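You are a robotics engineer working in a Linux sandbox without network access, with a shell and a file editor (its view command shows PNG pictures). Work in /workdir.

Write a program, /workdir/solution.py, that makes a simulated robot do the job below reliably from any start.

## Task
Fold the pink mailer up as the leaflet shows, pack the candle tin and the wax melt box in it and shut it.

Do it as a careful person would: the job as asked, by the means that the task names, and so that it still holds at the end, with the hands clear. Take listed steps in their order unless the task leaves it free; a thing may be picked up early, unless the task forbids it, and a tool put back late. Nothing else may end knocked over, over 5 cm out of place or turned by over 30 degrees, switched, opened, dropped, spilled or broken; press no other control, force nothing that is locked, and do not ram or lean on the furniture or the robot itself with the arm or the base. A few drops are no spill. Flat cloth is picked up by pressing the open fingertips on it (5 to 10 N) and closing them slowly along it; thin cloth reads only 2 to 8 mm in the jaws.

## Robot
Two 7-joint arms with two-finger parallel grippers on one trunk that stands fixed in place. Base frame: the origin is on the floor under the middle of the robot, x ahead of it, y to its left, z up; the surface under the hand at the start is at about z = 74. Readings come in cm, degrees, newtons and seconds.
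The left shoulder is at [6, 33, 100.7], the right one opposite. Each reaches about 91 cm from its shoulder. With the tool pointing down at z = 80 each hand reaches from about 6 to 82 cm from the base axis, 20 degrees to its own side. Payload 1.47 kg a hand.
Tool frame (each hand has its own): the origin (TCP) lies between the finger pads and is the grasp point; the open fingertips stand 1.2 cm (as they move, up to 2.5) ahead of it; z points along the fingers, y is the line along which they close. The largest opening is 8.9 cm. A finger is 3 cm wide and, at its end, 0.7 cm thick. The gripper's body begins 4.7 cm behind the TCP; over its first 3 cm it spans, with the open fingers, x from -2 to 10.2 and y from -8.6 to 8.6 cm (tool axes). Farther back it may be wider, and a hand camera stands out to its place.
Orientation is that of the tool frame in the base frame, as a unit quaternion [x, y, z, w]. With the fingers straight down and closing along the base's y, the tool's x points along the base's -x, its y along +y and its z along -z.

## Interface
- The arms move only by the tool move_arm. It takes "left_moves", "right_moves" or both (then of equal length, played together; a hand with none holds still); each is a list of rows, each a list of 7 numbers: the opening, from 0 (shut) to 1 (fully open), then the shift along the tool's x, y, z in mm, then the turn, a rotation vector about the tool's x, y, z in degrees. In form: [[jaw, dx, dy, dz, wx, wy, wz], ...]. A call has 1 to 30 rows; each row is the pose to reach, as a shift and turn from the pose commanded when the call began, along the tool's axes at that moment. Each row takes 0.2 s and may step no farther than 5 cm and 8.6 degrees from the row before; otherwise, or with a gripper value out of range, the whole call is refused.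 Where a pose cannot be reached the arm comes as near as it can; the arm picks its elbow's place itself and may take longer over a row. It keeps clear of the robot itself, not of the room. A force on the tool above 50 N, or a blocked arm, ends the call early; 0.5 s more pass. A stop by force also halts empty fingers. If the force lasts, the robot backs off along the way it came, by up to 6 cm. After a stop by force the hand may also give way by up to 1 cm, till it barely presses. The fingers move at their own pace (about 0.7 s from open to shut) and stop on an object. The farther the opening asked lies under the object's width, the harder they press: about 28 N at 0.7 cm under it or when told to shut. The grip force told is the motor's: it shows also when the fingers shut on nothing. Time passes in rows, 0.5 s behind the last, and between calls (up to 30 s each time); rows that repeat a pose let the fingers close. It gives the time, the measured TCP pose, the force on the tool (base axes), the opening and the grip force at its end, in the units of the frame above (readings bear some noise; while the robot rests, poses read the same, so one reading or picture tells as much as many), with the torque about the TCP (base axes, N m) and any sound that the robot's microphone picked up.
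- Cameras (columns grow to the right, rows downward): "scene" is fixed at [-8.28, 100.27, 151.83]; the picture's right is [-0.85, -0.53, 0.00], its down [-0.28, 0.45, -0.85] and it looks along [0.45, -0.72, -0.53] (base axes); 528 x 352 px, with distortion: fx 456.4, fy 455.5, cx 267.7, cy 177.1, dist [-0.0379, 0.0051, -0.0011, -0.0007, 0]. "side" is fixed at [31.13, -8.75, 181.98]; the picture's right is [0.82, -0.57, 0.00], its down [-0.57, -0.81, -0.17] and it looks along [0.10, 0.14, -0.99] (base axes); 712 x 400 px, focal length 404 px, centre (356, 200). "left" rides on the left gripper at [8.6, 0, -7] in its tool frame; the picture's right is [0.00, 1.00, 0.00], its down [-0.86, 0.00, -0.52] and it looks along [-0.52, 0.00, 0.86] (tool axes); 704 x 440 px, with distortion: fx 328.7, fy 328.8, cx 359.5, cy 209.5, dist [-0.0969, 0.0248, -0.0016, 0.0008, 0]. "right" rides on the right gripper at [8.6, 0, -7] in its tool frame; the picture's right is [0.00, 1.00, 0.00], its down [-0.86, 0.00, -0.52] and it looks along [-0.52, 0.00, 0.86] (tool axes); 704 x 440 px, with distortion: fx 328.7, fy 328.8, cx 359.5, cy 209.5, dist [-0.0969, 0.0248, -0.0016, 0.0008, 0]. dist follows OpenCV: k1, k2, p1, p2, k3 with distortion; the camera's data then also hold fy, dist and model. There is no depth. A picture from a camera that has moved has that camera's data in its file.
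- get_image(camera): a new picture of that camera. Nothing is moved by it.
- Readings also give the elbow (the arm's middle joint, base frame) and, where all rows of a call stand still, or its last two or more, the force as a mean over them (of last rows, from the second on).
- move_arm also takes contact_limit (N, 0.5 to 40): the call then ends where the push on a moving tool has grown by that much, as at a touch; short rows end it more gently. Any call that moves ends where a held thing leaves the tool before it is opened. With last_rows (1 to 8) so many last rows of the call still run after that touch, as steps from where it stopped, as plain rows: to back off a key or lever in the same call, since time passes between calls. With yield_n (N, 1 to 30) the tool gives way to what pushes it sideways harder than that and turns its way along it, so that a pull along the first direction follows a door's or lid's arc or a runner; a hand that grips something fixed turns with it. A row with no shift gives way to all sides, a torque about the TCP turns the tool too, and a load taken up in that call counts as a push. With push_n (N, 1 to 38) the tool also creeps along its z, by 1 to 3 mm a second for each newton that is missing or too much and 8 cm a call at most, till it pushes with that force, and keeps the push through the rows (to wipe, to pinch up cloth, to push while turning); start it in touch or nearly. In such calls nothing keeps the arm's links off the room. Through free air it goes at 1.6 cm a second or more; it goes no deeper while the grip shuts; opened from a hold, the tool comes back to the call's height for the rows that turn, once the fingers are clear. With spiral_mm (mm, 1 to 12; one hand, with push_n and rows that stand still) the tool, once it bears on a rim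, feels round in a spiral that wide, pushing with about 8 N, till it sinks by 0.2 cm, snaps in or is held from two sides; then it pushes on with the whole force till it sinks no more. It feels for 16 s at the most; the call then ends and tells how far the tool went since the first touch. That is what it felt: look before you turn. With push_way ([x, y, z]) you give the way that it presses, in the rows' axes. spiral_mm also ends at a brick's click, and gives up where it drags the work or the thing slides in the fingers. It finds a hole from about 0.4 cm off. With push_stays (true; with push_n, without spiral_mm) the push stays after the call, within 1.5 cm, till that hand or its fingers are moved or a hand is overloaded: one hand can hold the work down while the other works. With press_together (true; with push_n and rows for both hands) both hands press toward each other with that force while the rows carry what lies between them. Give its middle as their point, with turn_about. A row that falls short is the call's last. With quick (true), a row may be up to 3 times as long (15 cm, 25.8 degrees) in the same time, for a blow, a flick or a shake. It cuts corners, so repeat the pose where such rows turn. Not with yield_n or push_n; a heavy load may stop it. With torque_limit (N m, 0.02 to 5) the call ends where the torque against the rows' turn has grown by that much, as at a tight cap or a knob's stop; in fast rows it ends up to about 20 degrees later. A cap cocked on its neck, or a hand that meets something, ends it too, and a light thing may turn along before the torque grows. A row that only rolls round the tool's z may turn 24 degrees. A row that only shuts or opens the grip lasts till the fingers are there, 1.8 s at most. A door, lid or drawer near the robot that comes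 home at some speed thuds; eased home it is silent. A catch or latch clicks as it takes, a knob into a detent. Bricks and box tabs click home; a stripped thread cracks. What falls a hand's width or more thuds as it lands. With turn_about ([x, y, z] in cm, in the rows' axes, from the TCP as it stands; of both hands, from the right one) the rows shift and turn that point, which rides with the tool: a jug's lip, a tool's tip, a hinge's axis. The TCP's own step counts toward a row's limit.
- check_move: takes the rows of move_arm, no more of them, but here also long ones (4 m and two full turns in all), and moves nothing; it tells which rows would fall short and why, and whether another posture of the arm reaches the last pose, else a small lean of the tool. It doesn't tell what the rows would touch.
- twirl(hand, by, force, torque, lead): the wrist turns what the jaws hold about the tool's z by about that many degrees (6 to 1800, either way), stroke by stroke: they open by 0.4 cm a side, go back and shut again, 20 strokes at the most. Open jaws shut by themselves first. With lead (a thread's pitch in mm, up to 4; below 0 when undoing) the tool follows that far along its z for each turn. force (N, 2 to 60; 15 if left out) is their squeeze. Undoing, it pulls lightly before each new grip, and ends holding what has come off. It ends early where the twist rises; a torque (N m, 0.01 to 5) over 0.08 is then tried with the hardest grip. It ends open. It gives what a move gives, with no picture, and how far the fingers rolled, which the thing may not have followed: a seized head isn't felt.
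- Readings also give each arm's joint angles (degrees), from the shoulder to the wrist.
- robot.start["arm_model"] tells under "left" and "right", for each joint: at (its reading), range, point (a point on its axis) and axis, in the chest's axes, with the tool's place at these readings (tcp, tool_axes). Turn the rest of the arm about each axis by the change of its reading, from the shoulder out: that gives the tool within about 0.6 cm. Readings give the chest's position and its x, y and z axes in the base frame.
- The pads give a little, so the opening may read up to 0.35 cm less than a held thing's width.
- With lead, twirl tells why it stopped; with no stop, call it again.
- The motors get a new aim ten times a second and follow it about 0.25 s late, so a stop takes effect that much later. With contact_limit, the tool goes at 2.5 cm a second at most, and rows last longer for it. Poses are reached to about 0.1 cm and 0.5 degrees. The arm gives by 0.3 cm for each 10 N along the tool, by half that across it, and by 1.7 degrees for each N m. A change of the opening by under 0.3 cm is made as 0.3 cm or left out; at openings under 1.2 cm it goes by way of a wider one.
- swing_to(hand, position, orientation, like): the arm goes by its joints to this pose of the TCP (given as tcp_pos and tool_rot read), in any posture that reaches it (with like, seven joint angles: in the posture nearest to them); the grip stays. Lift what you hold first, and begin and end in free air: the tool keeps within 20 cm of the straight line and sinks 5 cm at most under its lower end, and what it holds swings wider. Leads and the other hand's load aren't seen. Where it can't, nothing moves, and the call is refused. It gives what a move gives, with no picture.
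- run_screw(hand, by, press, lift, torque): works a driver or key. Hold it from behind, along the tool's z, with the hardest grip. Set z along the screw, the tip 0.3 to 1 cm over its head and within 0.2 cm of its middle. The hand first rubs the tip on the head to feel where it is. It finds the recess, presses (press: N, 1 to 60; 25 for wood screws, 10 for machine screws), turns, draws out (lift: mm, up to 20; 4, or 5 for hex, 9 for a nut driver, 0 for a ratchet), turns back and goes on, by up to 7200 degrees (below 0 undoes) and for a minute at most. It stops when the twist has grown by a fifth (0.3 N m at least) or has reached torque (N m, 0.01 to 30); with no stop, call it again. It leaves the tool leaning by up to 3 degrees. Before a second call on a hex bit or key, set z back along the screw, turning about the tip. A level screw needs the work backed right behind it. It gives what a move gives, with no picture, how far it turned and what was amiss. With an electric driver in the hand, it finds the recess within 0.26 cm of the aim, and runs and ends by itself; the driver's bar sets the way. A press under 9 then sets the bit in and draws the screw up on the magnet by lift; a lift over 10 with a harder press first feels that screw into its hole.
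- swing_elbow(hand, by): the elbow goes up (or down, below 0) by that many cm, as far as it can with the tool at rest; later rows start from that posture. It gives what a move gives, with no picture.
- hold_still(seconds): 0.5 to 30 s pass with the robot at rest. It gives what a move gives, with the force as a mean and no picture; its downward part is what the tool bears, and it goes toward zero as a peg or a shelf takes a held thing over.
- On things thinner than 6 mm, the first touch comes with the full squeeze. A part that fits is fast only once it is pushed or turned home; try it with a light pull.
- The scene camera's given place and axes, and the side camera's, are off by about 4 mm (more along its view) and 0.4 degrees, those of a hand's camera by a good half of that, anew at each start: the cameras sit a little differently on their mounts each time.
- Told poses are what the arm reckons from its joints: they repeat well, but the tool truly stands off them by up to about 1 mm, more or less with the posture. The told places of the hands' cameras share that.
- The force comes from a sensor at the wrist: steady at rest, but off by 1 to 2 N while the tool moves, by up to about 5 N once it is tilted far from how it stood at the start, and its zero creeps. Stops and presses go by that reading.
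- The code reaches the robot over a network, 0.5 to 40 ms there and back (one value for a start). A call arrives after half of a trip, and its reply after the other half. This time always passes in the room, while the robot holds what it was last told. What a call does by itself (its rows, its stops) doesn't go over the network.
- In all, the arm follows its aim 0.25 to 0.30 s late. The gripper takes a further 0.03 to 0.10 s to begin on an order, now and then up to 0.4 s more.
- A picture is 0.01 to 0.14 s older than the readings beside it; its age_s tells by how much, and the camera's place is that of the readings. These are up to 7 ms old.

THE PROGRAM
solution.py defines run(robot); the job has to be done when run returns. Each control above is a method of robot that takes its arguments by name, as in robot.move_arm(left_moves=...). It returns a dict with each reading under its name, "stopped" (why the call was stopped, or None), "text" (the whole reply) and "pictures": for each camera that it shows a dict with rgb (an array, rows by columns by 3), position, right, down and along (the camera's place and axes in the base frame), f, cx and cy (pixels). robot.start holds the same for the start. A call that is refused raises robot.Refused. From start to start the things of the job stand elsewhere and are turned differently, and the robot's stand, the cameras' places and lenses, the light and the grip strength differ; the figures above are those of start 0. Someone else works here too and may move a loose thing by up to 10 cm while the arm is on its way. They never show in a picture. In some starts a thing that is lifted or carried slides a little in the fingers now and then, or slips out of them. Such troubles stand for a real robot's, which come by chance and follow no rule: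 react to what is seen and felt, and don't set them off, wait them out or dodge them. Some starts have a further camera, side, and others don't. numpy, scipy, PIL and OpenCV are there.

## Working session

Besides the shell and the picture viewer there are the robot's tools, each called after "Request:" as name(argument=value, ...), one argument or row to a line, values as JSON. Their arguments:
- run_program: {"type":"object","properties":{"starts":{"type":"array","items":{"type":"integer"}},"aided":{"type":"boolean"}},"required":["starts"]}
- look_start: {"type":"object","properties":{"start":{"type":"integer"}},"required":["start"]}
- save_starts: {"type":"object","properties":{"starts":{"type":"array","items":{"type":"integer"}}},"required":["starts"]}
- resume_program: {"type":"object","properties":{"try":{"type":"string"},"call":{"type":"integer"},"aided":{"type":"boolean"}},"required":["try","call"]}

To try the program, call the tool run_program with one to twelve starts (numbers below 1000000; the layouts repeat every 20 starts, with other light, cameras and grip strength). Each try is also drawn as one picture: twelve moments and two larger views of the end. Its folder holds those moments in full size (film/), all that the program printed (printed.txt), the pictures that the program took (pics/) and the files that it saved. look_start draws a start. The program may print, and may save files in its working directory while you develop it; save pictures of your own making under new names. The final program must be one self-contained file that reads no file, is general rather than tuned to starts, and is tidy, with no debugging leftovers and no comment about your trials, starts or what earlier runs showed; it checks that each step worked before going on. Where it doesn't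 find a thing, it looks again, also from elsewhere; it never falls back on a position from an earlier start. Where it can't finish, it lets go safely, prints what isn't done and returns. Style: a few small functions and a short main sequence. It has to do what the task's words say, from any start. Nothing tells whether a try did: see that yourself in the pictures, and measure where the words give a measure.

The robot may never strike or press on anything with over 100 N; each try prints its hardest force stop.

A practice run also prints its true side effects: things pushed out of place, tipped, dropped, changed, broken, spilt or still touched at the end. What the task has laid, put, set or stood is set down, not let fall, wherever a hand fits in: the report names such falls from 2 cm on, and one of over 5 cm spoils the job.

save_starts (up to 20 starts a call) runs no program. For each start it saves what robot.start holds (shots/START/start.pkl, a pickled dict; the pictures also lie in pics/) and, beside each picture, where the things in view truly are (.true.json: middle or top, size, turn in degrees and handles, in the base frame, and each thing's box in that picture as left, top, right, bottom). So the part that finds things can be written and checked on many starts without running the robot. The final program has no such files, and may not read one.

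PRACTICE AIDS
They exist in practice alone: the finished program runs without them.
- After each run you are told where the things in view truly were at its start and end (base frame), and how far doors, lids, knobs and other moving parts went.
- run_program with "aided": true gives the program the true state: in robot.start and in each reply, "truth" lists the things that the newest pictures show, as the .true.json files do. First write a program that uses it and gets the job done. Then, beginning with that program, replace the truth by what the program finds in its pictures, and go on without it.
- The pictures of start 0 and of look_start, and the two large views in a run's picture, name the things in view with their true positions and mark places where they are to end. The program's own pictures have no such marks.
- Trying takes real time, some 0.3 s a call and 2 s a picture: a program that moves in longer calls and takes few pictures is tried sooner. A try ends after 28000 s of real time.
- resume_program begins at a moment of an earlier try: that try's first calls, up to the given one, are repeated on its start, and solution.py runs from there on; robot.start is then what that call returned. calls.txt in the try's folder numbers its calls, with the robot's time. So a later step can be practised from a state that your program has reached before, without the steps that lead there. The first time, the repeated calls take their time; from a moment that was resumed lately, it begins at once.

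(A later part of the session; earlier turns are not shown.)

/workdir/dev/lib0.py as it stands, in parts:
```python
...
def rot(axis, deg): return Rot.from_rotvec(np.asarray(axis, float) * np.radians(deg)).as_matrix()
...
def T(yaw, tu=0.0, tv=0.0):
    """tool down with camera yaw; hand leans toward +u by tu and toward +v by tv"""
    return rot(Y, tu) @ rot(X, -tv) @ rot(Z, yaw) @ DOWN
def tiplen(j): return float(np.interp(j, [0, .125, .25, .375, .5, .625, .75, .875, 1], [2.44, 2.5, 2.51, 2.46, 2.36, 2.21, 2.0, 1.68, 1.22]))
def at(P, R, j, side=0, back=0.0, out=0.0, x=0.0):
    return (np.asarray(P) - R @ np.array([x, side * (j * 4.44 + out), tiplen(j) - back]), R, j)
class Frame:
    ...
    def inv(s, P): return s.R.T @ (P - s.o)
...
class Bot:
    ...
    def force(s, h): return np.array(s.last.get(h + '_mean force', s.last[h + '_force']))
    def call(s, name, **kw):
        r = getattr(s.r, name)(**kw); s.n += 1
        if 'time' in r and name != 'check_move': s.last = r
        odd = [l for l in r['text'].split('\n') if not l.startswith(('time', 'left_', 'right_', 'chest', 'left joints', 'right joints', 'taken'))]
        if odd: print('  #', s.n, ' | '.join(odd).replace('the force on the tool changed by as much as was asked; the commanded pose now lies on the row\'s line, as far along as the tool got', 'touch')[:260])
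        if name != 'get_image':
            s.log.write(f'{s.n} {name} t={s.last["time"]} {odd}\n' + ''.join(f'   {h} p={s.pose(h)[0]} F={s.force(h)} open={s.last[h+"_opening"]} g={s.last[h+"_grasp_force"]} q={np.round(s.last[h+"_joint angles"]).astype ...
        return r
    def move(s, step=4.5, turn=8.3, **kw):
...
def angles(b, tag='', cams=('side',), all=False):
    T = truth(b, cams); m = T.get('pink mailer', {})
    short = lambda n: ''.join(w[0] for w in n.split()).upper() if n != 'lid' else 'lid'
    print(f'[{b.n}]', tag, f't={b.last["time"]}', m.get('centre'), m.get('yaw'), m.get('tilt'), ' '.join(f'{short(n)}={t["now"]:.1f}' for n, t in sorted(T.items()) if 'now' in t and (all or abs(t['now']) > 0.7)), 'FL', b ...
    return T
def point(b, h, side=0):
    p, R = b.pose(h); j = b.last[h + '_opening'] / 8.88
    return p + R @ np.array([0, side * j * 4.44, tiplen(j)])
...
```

```bash
cd /workdir && ls && ls runs && cat dev/lib0.py && cat dev/e1.py
```

```text
dev
pics
runs
shots
solution.py
start0
v
002_start0
003_start0
004_start9
005_start9
006_start9
007_start9
008_start9
009_start9
010_start9
011_start9
012_start9
013_start9
014_start9
015_start9
import numpy as np, cv2, json, time
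from scipy.spatial.transform import Rotation as Rot
np.set_printoptions(precision=2, suppress=True, linewidth=160)
DOWN = np.diag([-1.0, 1.0, -1.0])
X, Y, Z = np.eye(3)
HANDS = ('left', 'right')
def rot(axis, deg): return Rot.from_rotvec(np.asarray(axis, float) * np.radians(deg)).as_matrix()
def ang(A, B): return np.degrees(Rot.from_matrix(A.T @ B).magnitude())
def T(yaw, tu=0.0, tv=0.0):
    """tool down with camera yaw; hand leans toward +u by tu and toward +v by tv"""
    return rot(Y, tu) @ rot(X, -tv) @ rot(Z, yaw) @ DOWN
def tiplen(j): return float(np.interp(j, [0, .125, .25, .375, .5, .625, .75, .875, 1], [2.44, 2.5, 2.51, 2.46, 2.36, 2.21, 2.0, 1.68, 1.22]))
def at(P, R, j, side=0, back=0.0, out=0.0, x=0.0):
    return (np.asarray(P) - R @ np.array([x, side * (j * 4.44 + out), tiplen(j) - back]), R, j)
class Frame:
    def __init__(s, x, y, yaw, z=74.0): s.o = np.array([x, y, z], float); s.R = rot(Z, yaw); s.yaw = yaw
    def __call__(s, u, v, h=0.0): return s.o + s.R @ np.array([u, v, h], float)
    def inv(s, P): return s.R.T @ (P - s.o)
class Short(Exception): pass
class Bot:
    def __init__(s, robot):
        s.r = robot; s.last = robot.start; s.cmd = {}; s.jaw = {}; s.n = 0; s.log = open('log.txt', 'w')
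        for h in HANDS:
            s.cmd[h] = s.pose(h); s.jaw[h] = min(1.0, max(0.0, s.last[h + '_opening'] / 8.88))
    def pose(s, h): return np.array(s.last[h + '_tcp_pos'], float), Rot.from_quat(s.last[h + '_tool_rot']).as_matrix()
    def force(s, h): return np.array(s.last.get(h + '_mean force', s.last[h + '_force']))
    def call(s, name, **kw):
        r = getattr(s.r, name)(**kw); s.n += 1
        if 'time' in r and name != 'check_move': s.last = r
        odd = [l for l in r['text'].split('\n') if not l.startswith(('time', 'left_', 'right_', 'chest', 'left joints', 'right joints', 'taken'))]
        if odd: print('  #', s.n, ' | '.join(odd).replace('the force on the tool changed by as much as was asked; the commanded pose now lies on the row\'s line, as far along as the tool got', 'touch')[:260])
        if name != 'get_image':
            s.log.write(f'{s.n} {name} t={s.last["time"]} {odd}\n' + ''.join(f'   {h} p={s.pose(h)[0]} F={s.force(h)} open={s.last[h+"_opening"]} g={s.last[h+"_grasp_force"]} q={np.round(s.last[h+"_joint angles"]).astype(int)}\n' for h in HANDS)); s.log.flush()
        return r
    def move(s, step=4.5, turn=8.3, **kw):
        paths = {h: kw.pop(h) for h in HANDS if h in kw}
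        paths = {h: (w if isinstance(w, list) else [w]) for h, w in paths.items() if w is not None}
        N = max(len(w) for w in paths.values())
        dense = {h: [] for h in paths}; cur = {h: (*s.cmd[h], s.jaw[h]) for h in paths}
        for i in range(N):
            nxt = {}; n = 1
            for h, w in paths.items():
                t = w[min(i, len(w) - 1)]; c = cur[h]
                nxt[h] = (c[0] if t[0] is None else np.array(t[0], float), c[1] if t[1] is None else t[1], c[2] if t[2] is None else t[2])
                n = max(n, np.ceil(np.linalg.norm(nxt[h][0] - c[0]) / step - 1e-6), np.ceil(ang(c[1], nxt[h][1]) / turn - 1e-6))
            for h in paths:
                c, t = cur[h], nxt[h]; rv = Rot.from_matrix(c[1].T @ t[1]).as_rotvec()
                for k in range(1, int(n) + 1):
                    u = k / n
                    dense[h].append((c[0] + u * (t[0] - c[0]), c[1] @ Rot.from_rotvec(u * rv).as_matrix(), c[2] + u * (t[2] - c[2])))
            cur = nxt
        M = len(next(iter(dense.values())))
        for a in range(0, M, 30):
            args = {}
            for h in dense:
                p0, R0 = s.cmd[h]
                args[h + '_moves'] = [[float(np.clip(j,0,1)), *map(float, 10 * R0.T @ (p - p0)), *map(float, np.degrees(Rot.from_matrix(R0.T @ R).as_rotvec()))] for p, R, j in dense[h][a:a + 30]]
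            s.call('move_arm', **args, **kw)
            for h in dense:
                p, R, j = dense[h][a:a + 30][-1]; s.jaw[h] = j; q, Q = s.pose(h)
                e, re, f = np.linalg.norm(q - p), ang(R, Q), np.linalg.norm(s.force(h))
                free = f < 2.5 and (e > 0.15 or re > 0.7)
                s.cmd[h] = (q, Q) if s.last['stopped'] or free or 'push_n' in kw else (p, R)
                if not s.last['stopped'] and (e > 1.0 + 0.1 * f or re > 4) and 'push_n' not in kw:
                    s.show(); raise Short(f'{h} err {q-p} {re:.1f}')
            if s.last['stopped']: break
        return s.last['stopped']
    def show(s, tag=''):
        for h in HANDS:
            p, R = s.pose(h)
            print(f'{tag} t={s.last["time"]} {h} p={p} F={s.force(h)} open={s.last[h+"_opening"]} g={s.last[h+"_grasp_force"]} q={np.round(s.last[h+"_joint angles"]).astype(int)}')
    def pic(s, cam):
        s.lastpic = s.call('get_image', camera=cam)
        return s.lastpic['pictures'][cam]
STAY = (None, None, None)
def truth(b, cams=('side',)):
    T = {}
    for c in cams:
        b.pic(c)
        for t in b.lastpic.get('truth', []): T[t['name'].replace('pink mailer ', '')] = t
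    return T
def angles(b, tag='', cams=('side',), all=False):
    T = truth(b, cams); m = T.get('pink mailer', {})
    short = lambda n: ''.join(w[0] for w in n.split()).upper() if n != 'lid' else 'lid'
    print(f'[{b.n}]', tag, f't={b.last["time"]}', m.get('centre'), m.get('yaw'), m.get('tilt'), ' '.join(f'{short(n)}={t["now"]:.1f}' for n, t in sorted(T.items()) if 'now' in t and (all or abs(t['now']) > 0.7)), 'FL', b.force('left'), 'FR', b.force('right'))
    return T
def point(b, h, side=0):
    p, R = b.pose(h); j = b.last[h + '_opening'] / 8.88
    return p + R @ np.array([0, side * j * 4.44, tiplen(j)])
def roll(b, **by):
    n = int(np.ceil(max(abs(v) for v in by.values()) / 23.5))
    b.call('move_arm', **{h + '_moves': [[b.jaw[h], 0, 0, 0, 0, 0, -a * k / n] for k in range(1, n + 1)] for h, a in by.items()})
    for h, a in by.items(): b.cmd[h] = (b.cmd[h][0], b.cmd[h][1] @ rot(Z, -a))
def hold(b, h, P, R, n=15):
    b.move(**{h: at(P - [0, 0, 1.0], R, 0.0)}, contact_limit=5, step=0.25)
    b.move(**{h: [STAY] * 3}, push_n=n, push_stays=True, push_way=list(R.T @ -Z))
import pickle
def run(robot):
    b = Bot(robot); D = []
    M = Frame(39.6, 17.5, 3)
    R = M.R @ T(90, -4.5, 0); j = 0.65; s = 1; v = -3.5; b.jaw['right'] = j
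    pl = b.cmd['left'][0]
    b.move(right=at(M(-13.5, v, -0.4), R, j, s), contact_limit=4, step=0.15)
    pr = b.cmd['right'][0]
    for d in [(0,0,-.3),(0,0,-.6),(-.3,0,-.6),(0,0,-.6),(.3,0,-.6),(0,0,-.6),(0,.3,-.6),(0,-.3,-.6),(0,0,-.6),(0,0,-.9),(-.4,0,-.9),(0,0,-.3),(0,0,0.2)]:
        b.move(left=[(pl + d, None, None)] * 2, right=[(pr + d, None, None)] * 2)
        print(d, *[f'{h} d={b.pose(h)[0] - p0 - d} r={np.degrees(Rot.from_matrix(b.pose(h)[1] @ b.cmd[h][1].T).as_rotvec())} F={b.force(h)}' for h, p0 in (('left', pl), ('right', pr))])
        D.append(({k: v for k, v in b.last.items() if k not in ('pictures', 'truth')}, {'left': pl + d, 'right': pr + d}))
    pickle.dump(D, open('cal.pkl', 'wb'))
```

```bash
cd /workdir && cat dev/vis.py && ls shots/9/pics && cat shots/9/pics/*scene.true.json | head -c 5000
```

```text
import numpy as np, cv2, json, glob
from PIL import Image
def load(path):
    c=json.load(open(path.replace('.png','.json'))); c['rgb']=np.array(Image.open(path).convert('RGB')); return c
def project(c,P):
    d=np.asarray(P,float)-np.array(c['position']); z=d@np.array(c['along']); x=d@np.array(c['right'])/z; y=d@np.array(c['down'])/z
    k=c.get('dist')
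    if k is not None:
        r2=np.minimum(x*x+y*y,3.0); g=1+k[0]*r2+k[1]*r2*r2
        x,y=x*g+2*k[2]*x*y+k[3]*(r2+2*x*x), y*g+k[2]*(r2+2*y*y)+2*k[3]*x*y
    return np.stack([c['cx']+c['f']*x, c['cy']+c.get('fy',c['f'])*y],-1), z
def ortho(c,o,yaw,z,ur,vr,res):
    a=np.radians(yaw); eu=np.array([np.cos(a),np.sin(a),0]); ev=np.array([-np.sin(a),np.cos(a),0])
    u=np.arange(ur[1],ur[0],-res); v=np.arange(vr[1],vr[0],-res)
    P=np.array([o[0],o[1],z])+u[:,None,None]*eu+v[None,:,None]*ev
    px,zz=project(c,P); px=px.astype(np.float32); px[zz<0]=-1
    return cv2.remap(c['rgb'],px[...,0],px[...,1],cv2.INTER_CUBIC)
def grid(ims,n,scale=1):
    ims=[np.array(Image.open(i).convert('RGB')) if isinstance(i,str) else i for i in ims]
    h=max(i.shape[0] for i in ims); w=max(i.shape[1] for i in ims)
    ims=[np.pad(i,((0,h-i.shape[0]),(0,w-i.shape[1]),(0,0))) for i in ims]
    while len(ims)%n: ims.append(np.zeros_like(ims[0]))
    g=np.vstack([np.hstack(ims[r:r+n]) for r in range(0,len(ims),n)])
    if scale!=1: g=cv2.resize(g,None,fx=scale,fy=scale,interpolation=cv2.INTER_AREA if scale<1 else cv2.INTER_CUBIC)
    return g
def save(g,p='/workdir/v/a.png'): Image.fromarray(g).save(p)
000_left.json
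000_left.png
000_left.true.json
000_right.json
000_right.png
000_right.true.json
000_scene.json
000_scene.png
000_scene.true.json
000_side.json
000_side.png
000_side.true.json
{"time_s": 0.0, "things": [{"name": "pink mailer", "centre": [39.6, 17.5, 74.1], "size": [18.6, 11.3, 0.3], "yaw": -87.0, "tilt": 0, "foot_top_z": [74.0, 74.3], "box": [256, 188, 321, 248]}, {"name": "candle tin", "centre": [43.9, -16.3, 75.3], "size": [5.4, 5.4, 2.6], "yaw": 21.0, "tilt": 0, "foot_top_z": [74.0, 76.5], "box": [298, 131, 316, 147]}, {"name": "pink mailer inside", "top": [40.0, 17.5, 74.3], "size": [14.2, 8.6], "yaw": -87.0}, {"name": "wax melt box", "centre": [65.0, -4.6, 75.0], "size": [7.2, 4.6, 2.0], "yaw": -135.0, "tilt": 0, "foot_top_z": [74.0, 76.0], "box": [213, 139, 242, 157]}, {"name": "pink mailer right inner wall", "centre": [40.7, -2.8, 74.1], "handles": [[40.9, -5.4, 74.1]], "moves": "turns", "axis": [-1.0, -0.06, 0.0], "pivot": [40.5, 0.6, 74.1], "now": 0.0, "shut_open": [90.0, 0.0], "box": [285, 159, 326, 177]}, {"name": "pink mailer left outer wall", "centre": [38.9, 30.2, 74.1], "moves": "turns", "axis": [1.0, 0.06, 0.0], "pivot": [39.1, 26.8, 74.1], "now": -0.0, "shut_open": [90.0, 0.0], "box": [246, 238, 308, 274]}, {"name": "pink mailer right wall top", "centre": [40.5, 0.9, 74.1], "moves": "turns", "axis": [-1.0, -0.06, 0.0], "pivot": [40.5, 1.3, 74.1], "now": 0.0, "shut_open": [90.0, 0.0], "box": [284, 171, 324, 179]}, {"name": "pink mailer left wall top", "centre": [38.7, 34.0, 74.1], "moves": "turns", "axis": [1.0, 0.06, 0.0], "pivot": [38.7, 33.7, 74.1], "now": 0.0, "shut_open": [90.0, 0.0], "box": [248, 262, 300, 276]}, {"name": "red pillar candle", "centre": [35.9, -34.0, 77.5], "size": [4.5, 4.5, 6.9], "yaw": 90.0, "tilt": 0, "foot_top_z": [74.0, 80.9],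 "box": [335, 101, 351, 124]}, {"name": "pink mailer left front ear", "centre": [30.0, 28.5, 74.1], "handles": [[30.3, 30.4, 74.1]], "moves": "turns", "axis": [1.0, 0.06, 0.0], "pivot": [29.9, 25.9, 74.1], "now": -0.0, "shut_open": [90.0, 0.0], "box": [305, 247, 340, 271]}, {"name": "pink mailer left back ear", "centre": [47.9, 29.5, 74.1], "handles": [[47.4, 31.4, 74.1]], "moves": "turns", "axis": [1.0, 0.06, 0.0], "pivot": [48.3, 26.9, 74.1], "now": 0.0, "shut_open": [90.0, 0.0], "box": [225, 232, 255, 255]}, {"name": "pink mailer front wall", "centre": [30.5, 17.0, 74.1], "moves": "turns", "axis": [-0.06, 1.0, 0.0], "pivot": [34.0, 17.2, 74.1], "now": 0.0, "shut_open": [90.0, 0.0], "box": [308, 195, 349, 254]}, {"name": "pink mailer back wall", "centre": [48.7, 18.0, 74.1], "moves": "turns", "axis": [0.06, -1.0, 0.0], "pivot": [45.2, 17.8, 74.1], "now": -0.0, "shut_open": [90.0, 0.0], "box": [227, 185, 277, 238]}, {"name": "pink mailer left inner wall", "centre": [38.5, 37.7, 74.1], "handles": [[38.3, 40.4, 74.1]], "moves": "turns", "axis": [1.0, 0.06, 0.0], "pivot": [38.7, 34.4, 74.1], "now": 0.0, "shut_open": [90.0, 0.0], "box": [238, 265, 299, 304]}, {"name": "pink mailer right outer wall", "centre": [40.3, 4.7, 74.1], "moves": "turns", "axis": [-1.0, -0.06, 0.0], "pivot": [40.1, 8.2, 74.1], "now": -0.0, "shut_open": [90.0, 0.0], "box": [277, 173, 326, 195]}, {"name": "pink mailer right back ear", "centre": [49.2, 6.5, 74.1], "handles": [[48.9, 4.5, 74.1]], "moves": "turns", "axis": [-1.0, -0.06, 0.0], "pivot": [49.3, 9.0, 74.1], "now": 0.0, "shut_open": [90.0, 0.0], "box": [252, 174, 280, 188]}]}
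```

View /workdir/shots/9/pics/000_side.png

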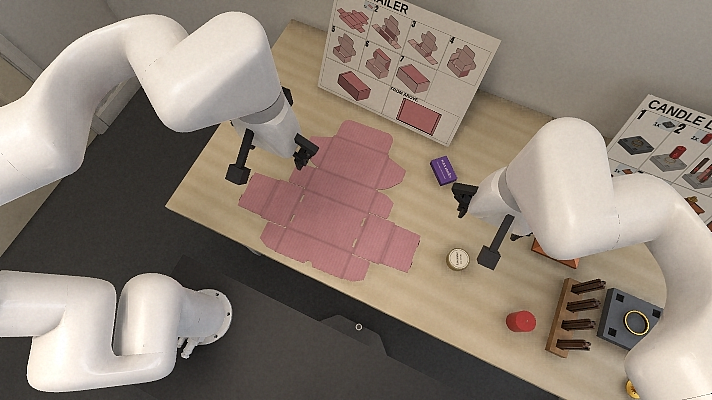

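View /workdir/start0/pics/000_scene.png

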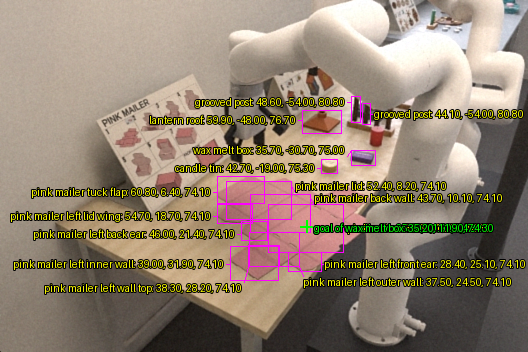

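```bash
cd /workdir && ls runs/014_start9 runs/015_start9 runs/014_start9/pics; cat runs/014_start9/calls.txt | head -60; cat runs/014_start9/printed.txt | head -60; ls v dev
```

```text
runs/014_start9:
calls.txt
film
film.png
log.txt
printed.txt
solution.py

runs/015_start9:
cal.pkl
calls.txt
film
film.png
log.txt
printed.txt
solution.py
1 3.0 s move_arm
2 5.5 s move_arm
3 6.5 s move_arm
4 8.1 s move_arm
5 10.1 s move_arm
6 11.1 s move_arm
7 12.5 s move_arm
  # 1 stopped in row 7 (right hand): touch
hold [-13.1   -3.51  -0.  ] [0.1 0.2 0.5] [ 3.97 -3.49  0.63] [ 2.2 -2.  11.8]
 t=12.5 left p=[44.11 14.96 76.95] F=[ 5.3 -1.4  9.7] open=0.0 g=22.9 q=[  6  17  12 132  24  41  93]
 t=12.5 right p=[30.16 13.53 76.29] F=[-9.3 -2.9  2.8] open=6.02 g=5.2 q=[ 66  27  -2 118  -4  34 154]
Traceback (most recent call last):
  File "solution.py", line 108, in run
    b.move(right=[at(arc(0, 6.87, 1), R, j, s)] * 2, left=[(pl + [-0.9, 0.15, -0.8], None, None)] * 2, step=0.6); st('push')
    ~~~~~~^^^^^^^^^^^^^^^^^^^^^^^^^^^^^^^^^^^^^^^^^^^^^^^^^^^^^^^^^^^^^^^^^^^^^^^^^^^^^^^^^^^^^^^^^^^^^^^^^^^^^^
  File "solution.py", line 65, in move
    s.show(); raise Short(f'{h} err {q-p} {re:.1f}')
              ^^^^^^^^^^^^^^^^^^^^^^^^^^^^^^^^^^^^^^
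<run_path>.Short: left err [ 0.68 -0.07  0.74] 1.1
dev:
e1.py
lib0.py
vis.py

v:
a.png
ortho.npy
scene0.png
scene1.png
side0.png
side1.pngls: cannot access 'runs/014_start9/pics': No such file or directory
```

```bash
cd /workdir && cat > dev/e1.py <<'EOF'
def turned(pose, P, axis, deg):
    Q = rot(axis, deg); return (P + Q @ (pose[0] - P), Q @ pose[1], pose[2])
def run(robot):
    b = Bot(robot); M = Frame(39.6, 17.5, 3); h = 'left'
    def st(tag, pic=True):
        if pic: angles(b, tag, ('scene',))
        print('    ', tag, 'outer', M.inv(point(b, h, 1)), 'inner', M.inv(point(b, h, -1)), 'F', b.force(h), 'Mo', np.array(b.last[h + '_moment']), 'open', b.last[h + '_opening'], 'g', b.last[h + '_grasp_force'])
    R = M.R @ T(90, -2.3, 0); v = 4.0
    j0 = 7.0 / 8.88; j1 = 6.1 / 8.88
    b.move(left=at(M(-12.85, v, 8), R, j0, 1))
    b.move(left=at(M(-12.85, v, 0.6), R, j0, 1), step=2.5)
    b.move(left=at(M(-12.85, v, -0.6), R, j0, 1), contact_limit=5, step=0.2); st('touch', False)
    p = b.cmd[h][0]; h0 = M.inv(point(b, h, 1))[2]
    b.move(left=[(p - 0.8 * Z, None, None)] * 3, step=0.3); st('press', False)
    b.move(left=[(p - 0.65 * Z, None, j1)] * 4); st('squeeze')
    pose = (p + (tiplen(j1) - tiplen(j0)) * Z, R, j1); P = M(-5.65, v, 0.3); ax = M.R @ Y
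    def w(a, d=0.8):
        q = turned(pose, P, ax, a); return (q[0] - d * Z, q[1], q[2])
    b.move(left=[w(a) for a in (3, 6, 10, 15)]); st('15')
    b.move(left=[w(a) for a in (20, 25, 30)]); st('30')
    b.move(left=[w(a) for a in (35, 40, 45)]); st('45')
    b.move(left=[w(a) for a in (40, 35, 30, 25, 22)]); st('22')
    q = w(22, 0)
    b.move(left=[(q[0], q[1], 0.9)] * 3 + [(q[0] + 5 * Z, q[1], 0.9)]); st('off')
    b.call('hold_still', seconds=5); st('wait')
EOF
cat dev/lib0.py dev/e1.py > solution.py
```

```text
(no output)
```

Request:
run_program(
  starts=[9],
  aided=true,
)

```text
start 9: the program ran to its end; ended at 23 s after 18 calls; force stops 0; side effects: none; picture: runs/016_start9/film.png
truly, at the start (base frame, cm): pink mailer middle [39.6, 17.5, 74.1], turned -87.0 degrees; candle tin middle [43.9, -16.3, 75.3], turned 21.0 degrees; pink mailer inside top [40.0, 17.5, 74.3], turned -87.0 degrees; wax melt box middle [65.0, -4.6, 75.0], turned -135.0 degrees; pink mailer right inner wall middle [40.7, -2.8, 74.1], turned to 0.0 degrees (shut 90.0, open 0.0); pink mailer left outer wall middle [38.9, 30.2, 74.1], turned to -0.0 degrees (shut 90.0, open 0.0); pink mailer right wall top middle [40.5, 0.9, 74.1], turned to 0.0 degrees (shut 90.0, open 0.0); pink mailer left wall top middle [38.7, 34.0, 74.1], turned to 0.0 degrees (shut 90.0, open 0.0); red pillar candle middle [35.9, -34.0, 77.5], turned 90.0 degrees; pink mailer left front ear middle [30.0, 28.5, 74.1], turned to -0.0 degrees (shut 90.0, open 0.0); pink mailer left back ear middle [47.9, 29.5, 74.1], turned to 0.0 degrees (shut 90.0, open 0.0); pink mailer front wall middle [30.5, 17.0, 74.1], turned to 0.0 degrees (shut 90.0, open 0.0); pink mailer back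 wall middle [48.7, 18.0, 74.1], turned to -0.0 degrees (shut 90.0, open 0.0); pink mailer left inner wall middle [38.5, 37.7, 74.1], turned to 0.0 degrees (shut 90.0, open 0.0); pink mailer right outer wall middle [40.3, 4.7, 74.1], turned to -0.0 degrees (shut 90.0, open 0.0); pink mailer right back ear middle [49.2, 6.5, 74.1], turned to 0.0 degrees (shut 90.0, open 0.0)
truly, at the end (base frame, cm): pink mailer middle [39.9, 17.5, 74.2], turned -86.0 degrees; candle tin middle [43.9, -16.3, 75.3], turned 21.0 degrees; pink mailer inside top [40.3, 17.5, 74.3], turned -86.0 degrees; wax melt box middle [65.0, -4.6, 75.0], turned -135.0 degrees; pink mailer front wall middle [31.0, 16.9, 75.1], turned to 16.6 degrees (shut 90.0, open 0.0); pink mailer left front ear middle [30.3, 28.4, 75.1], turned to 0.0 degrees (shut 90.0, open 0.0); pink mailer left outer wall middle [39.1, 30.3, 74.2], turned to 0.0 degrees (shut 90.0, open 0.0); pink mailer left wall top middle [38.8, 34.0, 74.2], turned to -0.0 degrees (shut 90.0, open 0.0); pink mailer right front ear middle [31.8, 5.4, 75.1], turned to 0.0 degrees (shut 90.0, open 0.0); pink mailer back wall middle [49.0, 18.1, 74.2], turned to -0.1 degrees (shut 90.0, open 0.0); pink mailer left inner wall middle [38.6, 37.8, 74.2], turned to -0.0 degrees (shut 90.0, open 0.0); pink mailer right outer wall middle [40.7, 4.7, 74.2], turned to 0.1 degrees (shut 90.0, open 0.0); pink mailer left back ear middle [48.1, 29.6, 74.2], turned to 0.0 degrees (shut 90.0, open 0.0); pink mailer right wall top middle [40.9, 0.9, 74.2], turned to -0.0 degrees (shut 90.0, open 0.0); pink mailer right back ear middle [49.5, 6.6, 74.2], turned to 0.1 degrees (shut 90.0, open 0.0); pink mailer right inner wall middle [41.2, -2.8, 74.2],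 turned to -0.0 degrees (shut 90.0, open 0.0)
truly, parts that move: pink mailer right inner wall turns from 90 (shut) to 0 (open) degrees: 0 at the start, 0 to 0 on the way, -0 at the end; pink mailer left outer wall turns from 90 (shut) to 0 (open) degrees: -0 at the start, -0 to -0 on the way, 0 at the end; pink mailer right wall top turns from 90 (shut) to 0 (open) degrees: 0 at the start, 0 to 0 on the way, -0 at the end; pink mailer left wall top turns from 90 (shut) to 0 (open) degrees: 0 at the start, 0 to 0 on the way, -0 at the end; pink mailer left front ear turns from 90 (shut) to 0 (open) degrees: -0 at the start, -0 to -0 on the way, 0 at the end; pink mailer left back ear turns from 90 (shut) to 0 (open) degrees: 0 at the start, 0 to 0 on the way, 0 at the end; pink mailer front wall turns from 90 (shut) to 0 (open) degrees: 0 at the start, 0 to 42.5 on the way, 16.6 at the end; pink mailer back wall turns from 90 (shut) to 0 (open) degrees: -0 at the start, -0.1 to -0 on the way, -0.1 at the end
  # 3 stopped in row 6 (left hand): touch
     touch outer [-12.7    4.01  -0.01] inner [-5.8   3.98  0.26] F [0.1 0.3 2.9] Mo [ 0.    0.06 -0.01] open 6.91 g 0.8
     press outer [-13.02   3.98  -0.08] inner [-5.63  3.97  0.2 ] F [-3.74  6.19 20.74] Mo [ 0.02  0.28 -0.05] open 7.39 g 8.1
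[6] squeeze t=9.5 [39.5, 17.4, 74.2] -87.0 0  FL [-4.45  4.92 23.86] FR [ 0.21 -0.19  0.09]
     squeeze outer [-12.57   3.94  -0.03] inner [-5.98  3.91  0.21] F [-4.45  4.92 23.86] Mo [ 0.07  0.39 -0.02] open 6.59 g 15.6
[8] 15 t=11.0 [39.7, 17.5, 74.1] -86.0 0 FW=13.0 FL [-6.2  2.2 18.6] FR [ 0.1 -0.2  0.1]
     15 outer [-12.31   3.89   1.52] inner [-5.78  3.91  0.23] F [-6.2  2.2 18.6] Mo [-0.06 -0.65 -0.05] open 6.66 g 14.6
[10] 30 t=12.2 [39.7, 17.5, 74.1] -86.0 0 FW=28.3 FL [-4.   1.5 19.1] FR [ 0.5 -0.3  0.2]
     30 outer [-11.66   3.89   3.25] inner [-5.77  3.9   0.31] F [-4.   1.5 19.1] Mo [ 0.01 -0.56  0.  ] open 6.59 g 15.3
[12] 45 t=13.6 [39.7, 17.5, 74.1] -86.0 0 FW=42.5 FL [-5.6  0.3 20.4] FR [ 0.2 -0.2  0.2]
     45 outer [-10.73   3.89   4.71] inner [-5.78  3.9   0.24] F [-5.6  0.3 20.4] Mo [-0.01 -0.31  0.03] open 6.66 g 15.8
[14] 22 t=15.2 [39.8, 17.5, 74.2] -86.0 0 FW=18.6 FL [-3.5  0.7 14.7] FR [0.2 0.  0.1]
     22 outer [-12.07   3.84   2.24] inner [-5.86  3.9   0.12] F [-3.5  0.7 14.7] Mo [ 0.21 -0.36  0.25] open 6.56 g 13.7
[16] off t=16.9 [39.9, 17.5, 74.2] -86.0 0 FW=16.6 FL [ 0.1 -0.2 -0.2] FR [0.1 0.  0.2]
     off outer [-12.72   4.06   8.27] inner [-5.2   4.08  5.62] F [ 0.1 -0.2 -0.2] Mo [ 0.03  0.03 -0.02] open 7.97 g 0.1
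[18] wait t=22.5 [39.9, 17.5, 74.2] -86.0 0 FW=16.6 FL [-0.02 -0.08 -0.03] FR [ 0.2  -0.02  0.21]
     wait outer [-12.73   4.04   8.24] inner [-5.22  4.06  5.57] F [-0.02 -0.08 -0.03] Mo [ 0.   -0.01 -0.01] open 7.97 g 0.0
```

```bash
cd /workdir
cat > dev/e1.py <<'EOF'
def turned(pose, P, axis, deg):
    Q = rot(axis, deg); return (P + Q @ (pose[0] - P), Q @ pose[1], pose[2])
def run(robot):
    b = Bot(robot); M = Frame(39.9, 17.5, 4); h = 'left'
    def st(tag, pic=True):
        if pic: angles(b, tag, ('scene',))
        print('    ', tag, 'outer', M.inv(point(b, h, 1)), 'inner', M.inv(point(b, h, -1)), 'F', b.force(h), 'open', b.last[h + '_opening'], 'g', b.last[h + '_grasp_force'])
    R = M.R @ T(90, 0, 0); v = 4.0; L = 6.85; s = 1.9
    def w(th, d=0.3, ex=0.0):
        a = np.radians(th)
        E = M(-5.65 - L * np.cos(a) - 0.15 * np.sin(a) - ex, v, 0.15 + L * np.sin(a) - 0.15 * np.cos(a) - s - d)
        o = min(6.7, s / np.tan(a) + 0.3 / np.sin(a)) + 2 * ex if th < 90 else 0
        return at(E, R, o / 8.88, 1)
    b.move(left=w(17, -3, 0.5))
    b.move(left=w(17, 0.6, 0.5), step=0.5, contact_limit=5); st('touch', False)
    b.move(left=[w(17, 0.4)] * 2); st('edge', False)
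    b.move(left=[w(a) for a in (19, 21, 24, 27, 30)]); st('30')
    b.move(left=[w(a) for a in (35, 40, 47, 55)]); st('55')
    b.move(left=[w(a) for a in (62, 70, 80, 90, 90)]); st('90')
    b.move(left=[(None, None, 0.55)] * 4); st('rel')
    g = at(M(-5.65, v, 3.4), R, 0.0); P = M(-5.65, v, 0.15); ax = M.R @ Y
    for top in (105, 115):
        b.move(left=[(g[0], R, 0.55), g, g, g, g]); st('grip')
        b.move(left=[turned(g, P, ax, a) for a in np.linspace(0, top - 90, 6)[1:]]); st(f'{top}')
        b.move(left=[turned(g, P, ax, a) for a in np.linspace(top - 90, 0, 5)[1:]] + [(g[0], R, 0.55)] * 4); st('rel')
EOF
cat dev/lib0.py dev/e1.py > solution.py
```

```text
(no output)
```

Request:
resume_program(
  try="016_start9",
  call=15,
  aided=true,
)

```text
start 9: the program ran to its end; ended at 42 s after 23 calls; force stops 0; side effects: none; picture: runs/017_start9/film.png
truly, at the start (base frame, cm): pink mailer middle [39.6, 17.5, 74.1], turned -87.0 degrees; candle tin middle [43.9, -16.3, 75.3], turned 21.0 degrees; pink mailer inside top [40.0, 17.5, 74.3], turned -87.0 degrees; wax melt box middle [65.0, -4.6, 75.0], turned -135.0 degrees; pink mailer right inner wall middle [40.7, -2.8, 74.1], turned to 0.0 degrees (shut 90.0, open 0.0); pink mailer left outer wall middle [38.9, 30.2, 74.1], turned to -0.0 degrees (shut 90.0, open 0.0); pink mailer right wall top middle [40.5, 0.9, 74.1], turned to 0.0 degrees (shut 90.0, open 0.0); pink mailer left wall top middle [38.7, 34.0, 74.1], turned to 0.0 degrees (shut 90.0, open 0.0); red pillar candle middle [35.9, -34.0, 77.5], turned 90.0 degrees; pink mailer left front ear middle [30.0, 28.5, 74.1], turned to -0.0 degrees (shut 90.0, open 0.0); pink mailer left back ear middle [47.9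, 29.5, 74.1], turned to 0.0 degrees (shut 90.0, open 0.0); pink mailer front wall middle [30.5, 17.0, 74.1], turned to 0.0 degrees (shut 90.0, open 0.0); pink mailer back wall middle [48.7, 18.0, 74.1], turned to -0.0 degrees (shut 90.0, open 0.0); pink mailer left inner wall middle [38.5, 37.7, 74.1], turned to 0.0 degrees (shut 90.0, open 0.0); pink mailer right outer wall middle [40.3, 4.7, 74.1], turned to -0.0 degrees (shut 90.0, open 0.0); pink mailer right back ear middle [49.2, 6.5, 74.1], turned to 0.0 degrees (shut 90.0, open 0.0)
truly, at the end (base frame, cm): pink mailer middle [44.2, 18.0, 74.2], turned -86.0 degrees; candle tin middle [43.9, -16.3, 75.3], turned 21.0 degrees; pink mailer inside top [44.6, 18.0, 74.3], turned -86.0 degrees; wax melt box middle [65.0, -4.6, 75.0], turned -135.0 degrees; pink mailer front wall middle [35.5, 17.4, 75.7], turned to 27.1 degrees (shut 90.0, open 0.0); pink mailer left front ear middle [34.8, 28.9, 75.7], turned to 0.0 degrees (shut 90.0, open 0.0); pink mailer left outer wall middle [43.3, 30.8, 74.2], turned to 0.1 degrees (shut 90.0, open 0.0); pink mailer right front ear middle [36.4, 5.9, 75.7], turned to -0.0 degrees (shut 90.0, open 0.0); pink mailer left wall top middle [43.0, 34.5, 74.2], turned to -0.0 degrees (shut 90.0, open 0.0); pink mailer left inner wall middle [42.8, 38.3, 74.2], turned to -0.0 degrees (shut 90.0, open 0.0); pink mailer right outer wall middle [45.1, 5.2, 74.2], turned to 0.3 degrees (shut 90.0, open 0.0); pink mailer back wall middle [53.3, 18.6, 74.2], turned to -0.2 degrees (shut 90.0, open 0.0); pink mailer left back ear middle [52.3, 30.1, 74.2], turned to 0.0 degrees (shut 90.0, open 0.0); pink mailer right wall top middle [45.4, 1.5, 74.2], turned to -0.0 degrees (shut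 90.0, open 0.0); pink mailer right back ear middle [53.9, 7.1, 74.2], turned to 0.1 degrees (shut 90.0, open 0.0); pink mailer right inner wall middle [45.6, -2.3, 74.2], turned to -0.0 degrees (shut 90.0, open 0.0)
truly, parts that move: pink mailer right inner wall turns from 90 (shut) to 0 (open) degrees: 0 at the start, 0 to 0 on the way, -0 at the end; pink mailer left outer wall turns from 90 (shut) to 0 (open) degrees: -0 at the start, -0 to 0.4 on the way, 0.1 at the end; pink mailer right wall top turns from 90 (shut) to 0 (open) degrees: 0 at the start, 0 to 0 on the way, -0 at the end; pink mailer left wall top turns from 90 (shut) to 0 (open) degrees: 0 at the start, 0 to 0 on the way, -0 at the end; pink mailer left front ear turns from 90 (shut) to 0 (open) degrees: -0 at the start, -0 to -0 on the way, 0 at the end; pink mailer left back ear turns from 90 (shut) to 0 (open) degrees: 0 at the start, 0 to 0 on the way, 0 at the end; pink mailer front wall turns from 90 (shut) to 0 (open) degrees: 0 at the start, 0 to 75.1 on the way, 27.1 at the end; pink mailer back wall turns from 90 (shut) to 0 (open) degrees: -0 at the start, -0.3 to 2 on the way, -0.2 at the end
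  # 2 stopped in row 8 (left hand): touch
     touch outer [-12.74   3.89   0.26] inner [-5.06  3.89  0.25] F [-1.1  0.4  1.3] open 7.68 g 0.2
     edge outer [-12.15   3.81   0.13] inner [-5.27  3.81  0.23] F [-1.4 -1.4  9.8] open 6.88 g 5.5
[5] 30 t=23.5 [40.1, 17.5, 74.1] -87.0 0 FW=26.9 FL [1.1 0.  2.8] FR [0.  0.  0.3]
     30 outer [-11.57   3.95   1.31] inner [-7.57  3.93  1.33] F [1.1 0.  2.8] open 4.0 g 5.8
[7] 55 t=25.1 [40.7, 17.7, 74.4] -86.0 2 BW=2.0 FW=41.4 FL [-0.6  0.6  1.3] FR [ 0.3 -0.1  0.1]
     55 outer [-9.9   4.05  3.47] inner [-7.82  4.05  3.47] F [-0.6  0.6  1.3] open 2.08 g 9.0
[9] 90 t=26.8 [41.3, 17.7, 74.1] -86.0 0 FW=75.1 FL [-1.3  0.   5.7] FR [0.3 0.  0.2]
     90 outer [-6.08  4.03  4.99] inner [-5.38  4.03  4.99] F [-1.3  0.   5.7] open 0.7 g 15.2
[11] rel t=29.1 [43.8, 18.1, 74.1] -87.0 0 FW=36.2 FL [-0.22  0.2  -0.04] FR [0.29 0.05 0.21]
     rel outer [-8.19  4.05  5.16] inner [-3.26  4.06  5.19] F [-0.22  0.2  -0.04] open 4.93 g 0.1
[13] grip t=31.5 [44.3, 18.1, 74.1] -87.0 0 FW=40.9 FL [-2.91  1.67  9.28] FR [0.34 0.04 0.21]
     grip outer [-6.39  3.9   3.41] inner [-4.82  3.9   3.42] F [-2.91  1.67  9.28] open 1.57 g 28.1
[15] 105 t=33.2 [44.4, 18.1, 74.2] -86.0 0 FW=53.6 FL [-15.8   5.3  41.1] FR [0.3 0.  0.3]
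     105 outer [-5.53  3.89  4.53] inner [-4.01  3.88  4.14] F [-15.8   5.3  41.1] open 1.57 g 27.6
[17] rel t=35.8 [44.8, 18.1, 74.2] -86.0 0 FW=35.8 FL [-0.18  0.04 -0.12] FR [ 0.14 -0.14  0.18]
     rel outer [-8.19  4.    3.29] inner [-3.33  3.98  3.26] F [-0.18  0.04 -0.12] open 4.86 g 0.2
[19] grip t=37.9 [44.8, 18.1, 74.2] -86.0 0 FW=39.2 FL [-1.62  0.4   5.9 ] FR [ 0.17 -0.15  0.17]
     grip outer [-6.06  3.92  3.62] inner [-4.91  3.92  3.64] F [-1.62  0.4   5.9 ] open 1.15 g 28.0
  # 20 stopped in row 5 (left hand): the held thing left the tool; the commanded pose is now the measured one
[21] 115 t=39.4 [45.9, 18.0, 74.2] -87.0 0 FW=28.5 FL [-0.1 -0.2  0.1] FR [ 0.2 -0.1  0.2]
     115 outer [-4.24  3.93  3.06] inner [-4.24  3.93  3.06] F [-0.1 -0.2  0.1] open 0.0 g 22.8
[23] rel t=42.1 [44.2, 18.0, 74.2] -86.0 0 FW=27.1 FL [-0.1   0.17  0.18] FR [ 0.1  -0.02  0.3 ]
     rel outer [-8.11  4.    3.57] inner [-3.18  3.99  3.56] F [-0.1   0.17  0.18] open 4.93 g 0.1
```

```bash
cd /workdir
cat > dev/e1.py <<'EOF'
def press(b, h, P, R, d=0.9):
    b.move(**{h: [at(P + 6 * Z, R, 0.0), at(P + 1.2 * Z, R, 0.0)]})
    b.move(**{h: at(P - 1.0 * Z, R, 0.0)}, contact_limit=5, step=0.25)
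    p = b.cmd[h][0]; sh = np.array([6, 33 if h == 'left' else -33, 0]) - p * [1, 1, 0]
    b.move(**{h: [(p - d * Z + 0.4 * d * sh / np.linalg.norm(sh), None, None)] * 2}, step=0.5)
def run(robot):
    b = Bot(robot); M = Frame(39.9, 17.5, 4); h = 'left'
    def st(tag, pic=True):
        if pic: angles(b, tag, ('scene',))
        print('    ', tag, 'outer', M.inv(point(b, h, 1)), 'F', M.R.T @ b.force(h))
    R = M.R @ T(90, -20, 0); v = 3.0; L = 6.85; j = 0.5
    def w(th, s=1.6, ex=0.0):
        a = np.radians(th); n = np.array([-np.sin(a), 0, -np.cos(a)]); d = np.array([-np.cos(a), 0, np.sin(a)])
        H = np.array([-5.65, v, 0.15]) + (0.15 + ex) * n
        if th < 70: return at(M(*(H + L * d)), R, j, 1, back=s)
        return at(M(*(H + (L - s) * d)), R, j, 1)
    b.move(left=at(M(-14, v, 8), R, j, 1))
    press(b, 'right', M(3, -2, 0.3 + 1.0), M.R @ T(0, 42, 0)); st('hold', False); print(b.force('right'))
    b.move(left=[at(M(-13, v, 0.5), R, j, 1), w(17, 1.5)]); st('edge', False)
    rest = 17
    for top, wait in ((60, 0), (90, 0), (90, 15), (120, 0), (150, 0), (170, 0)):
        up = list(np.arange(rest, top, 10)) + [top] * 3
        b.move(left=[w(a) for a in up]); st(f'{top}')
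        if wait: b.call('hold_still', seconds=wait); st('waited')
        rest = max(17, 0.6 * (top - 15) - 12)
        b.move(left=[w(a) for a in np.linspace(top, rest, 8)]); st('back')
EOF
cat dev/lib0.py dev/e1.py > solution.py
```

```text
(no output)
```

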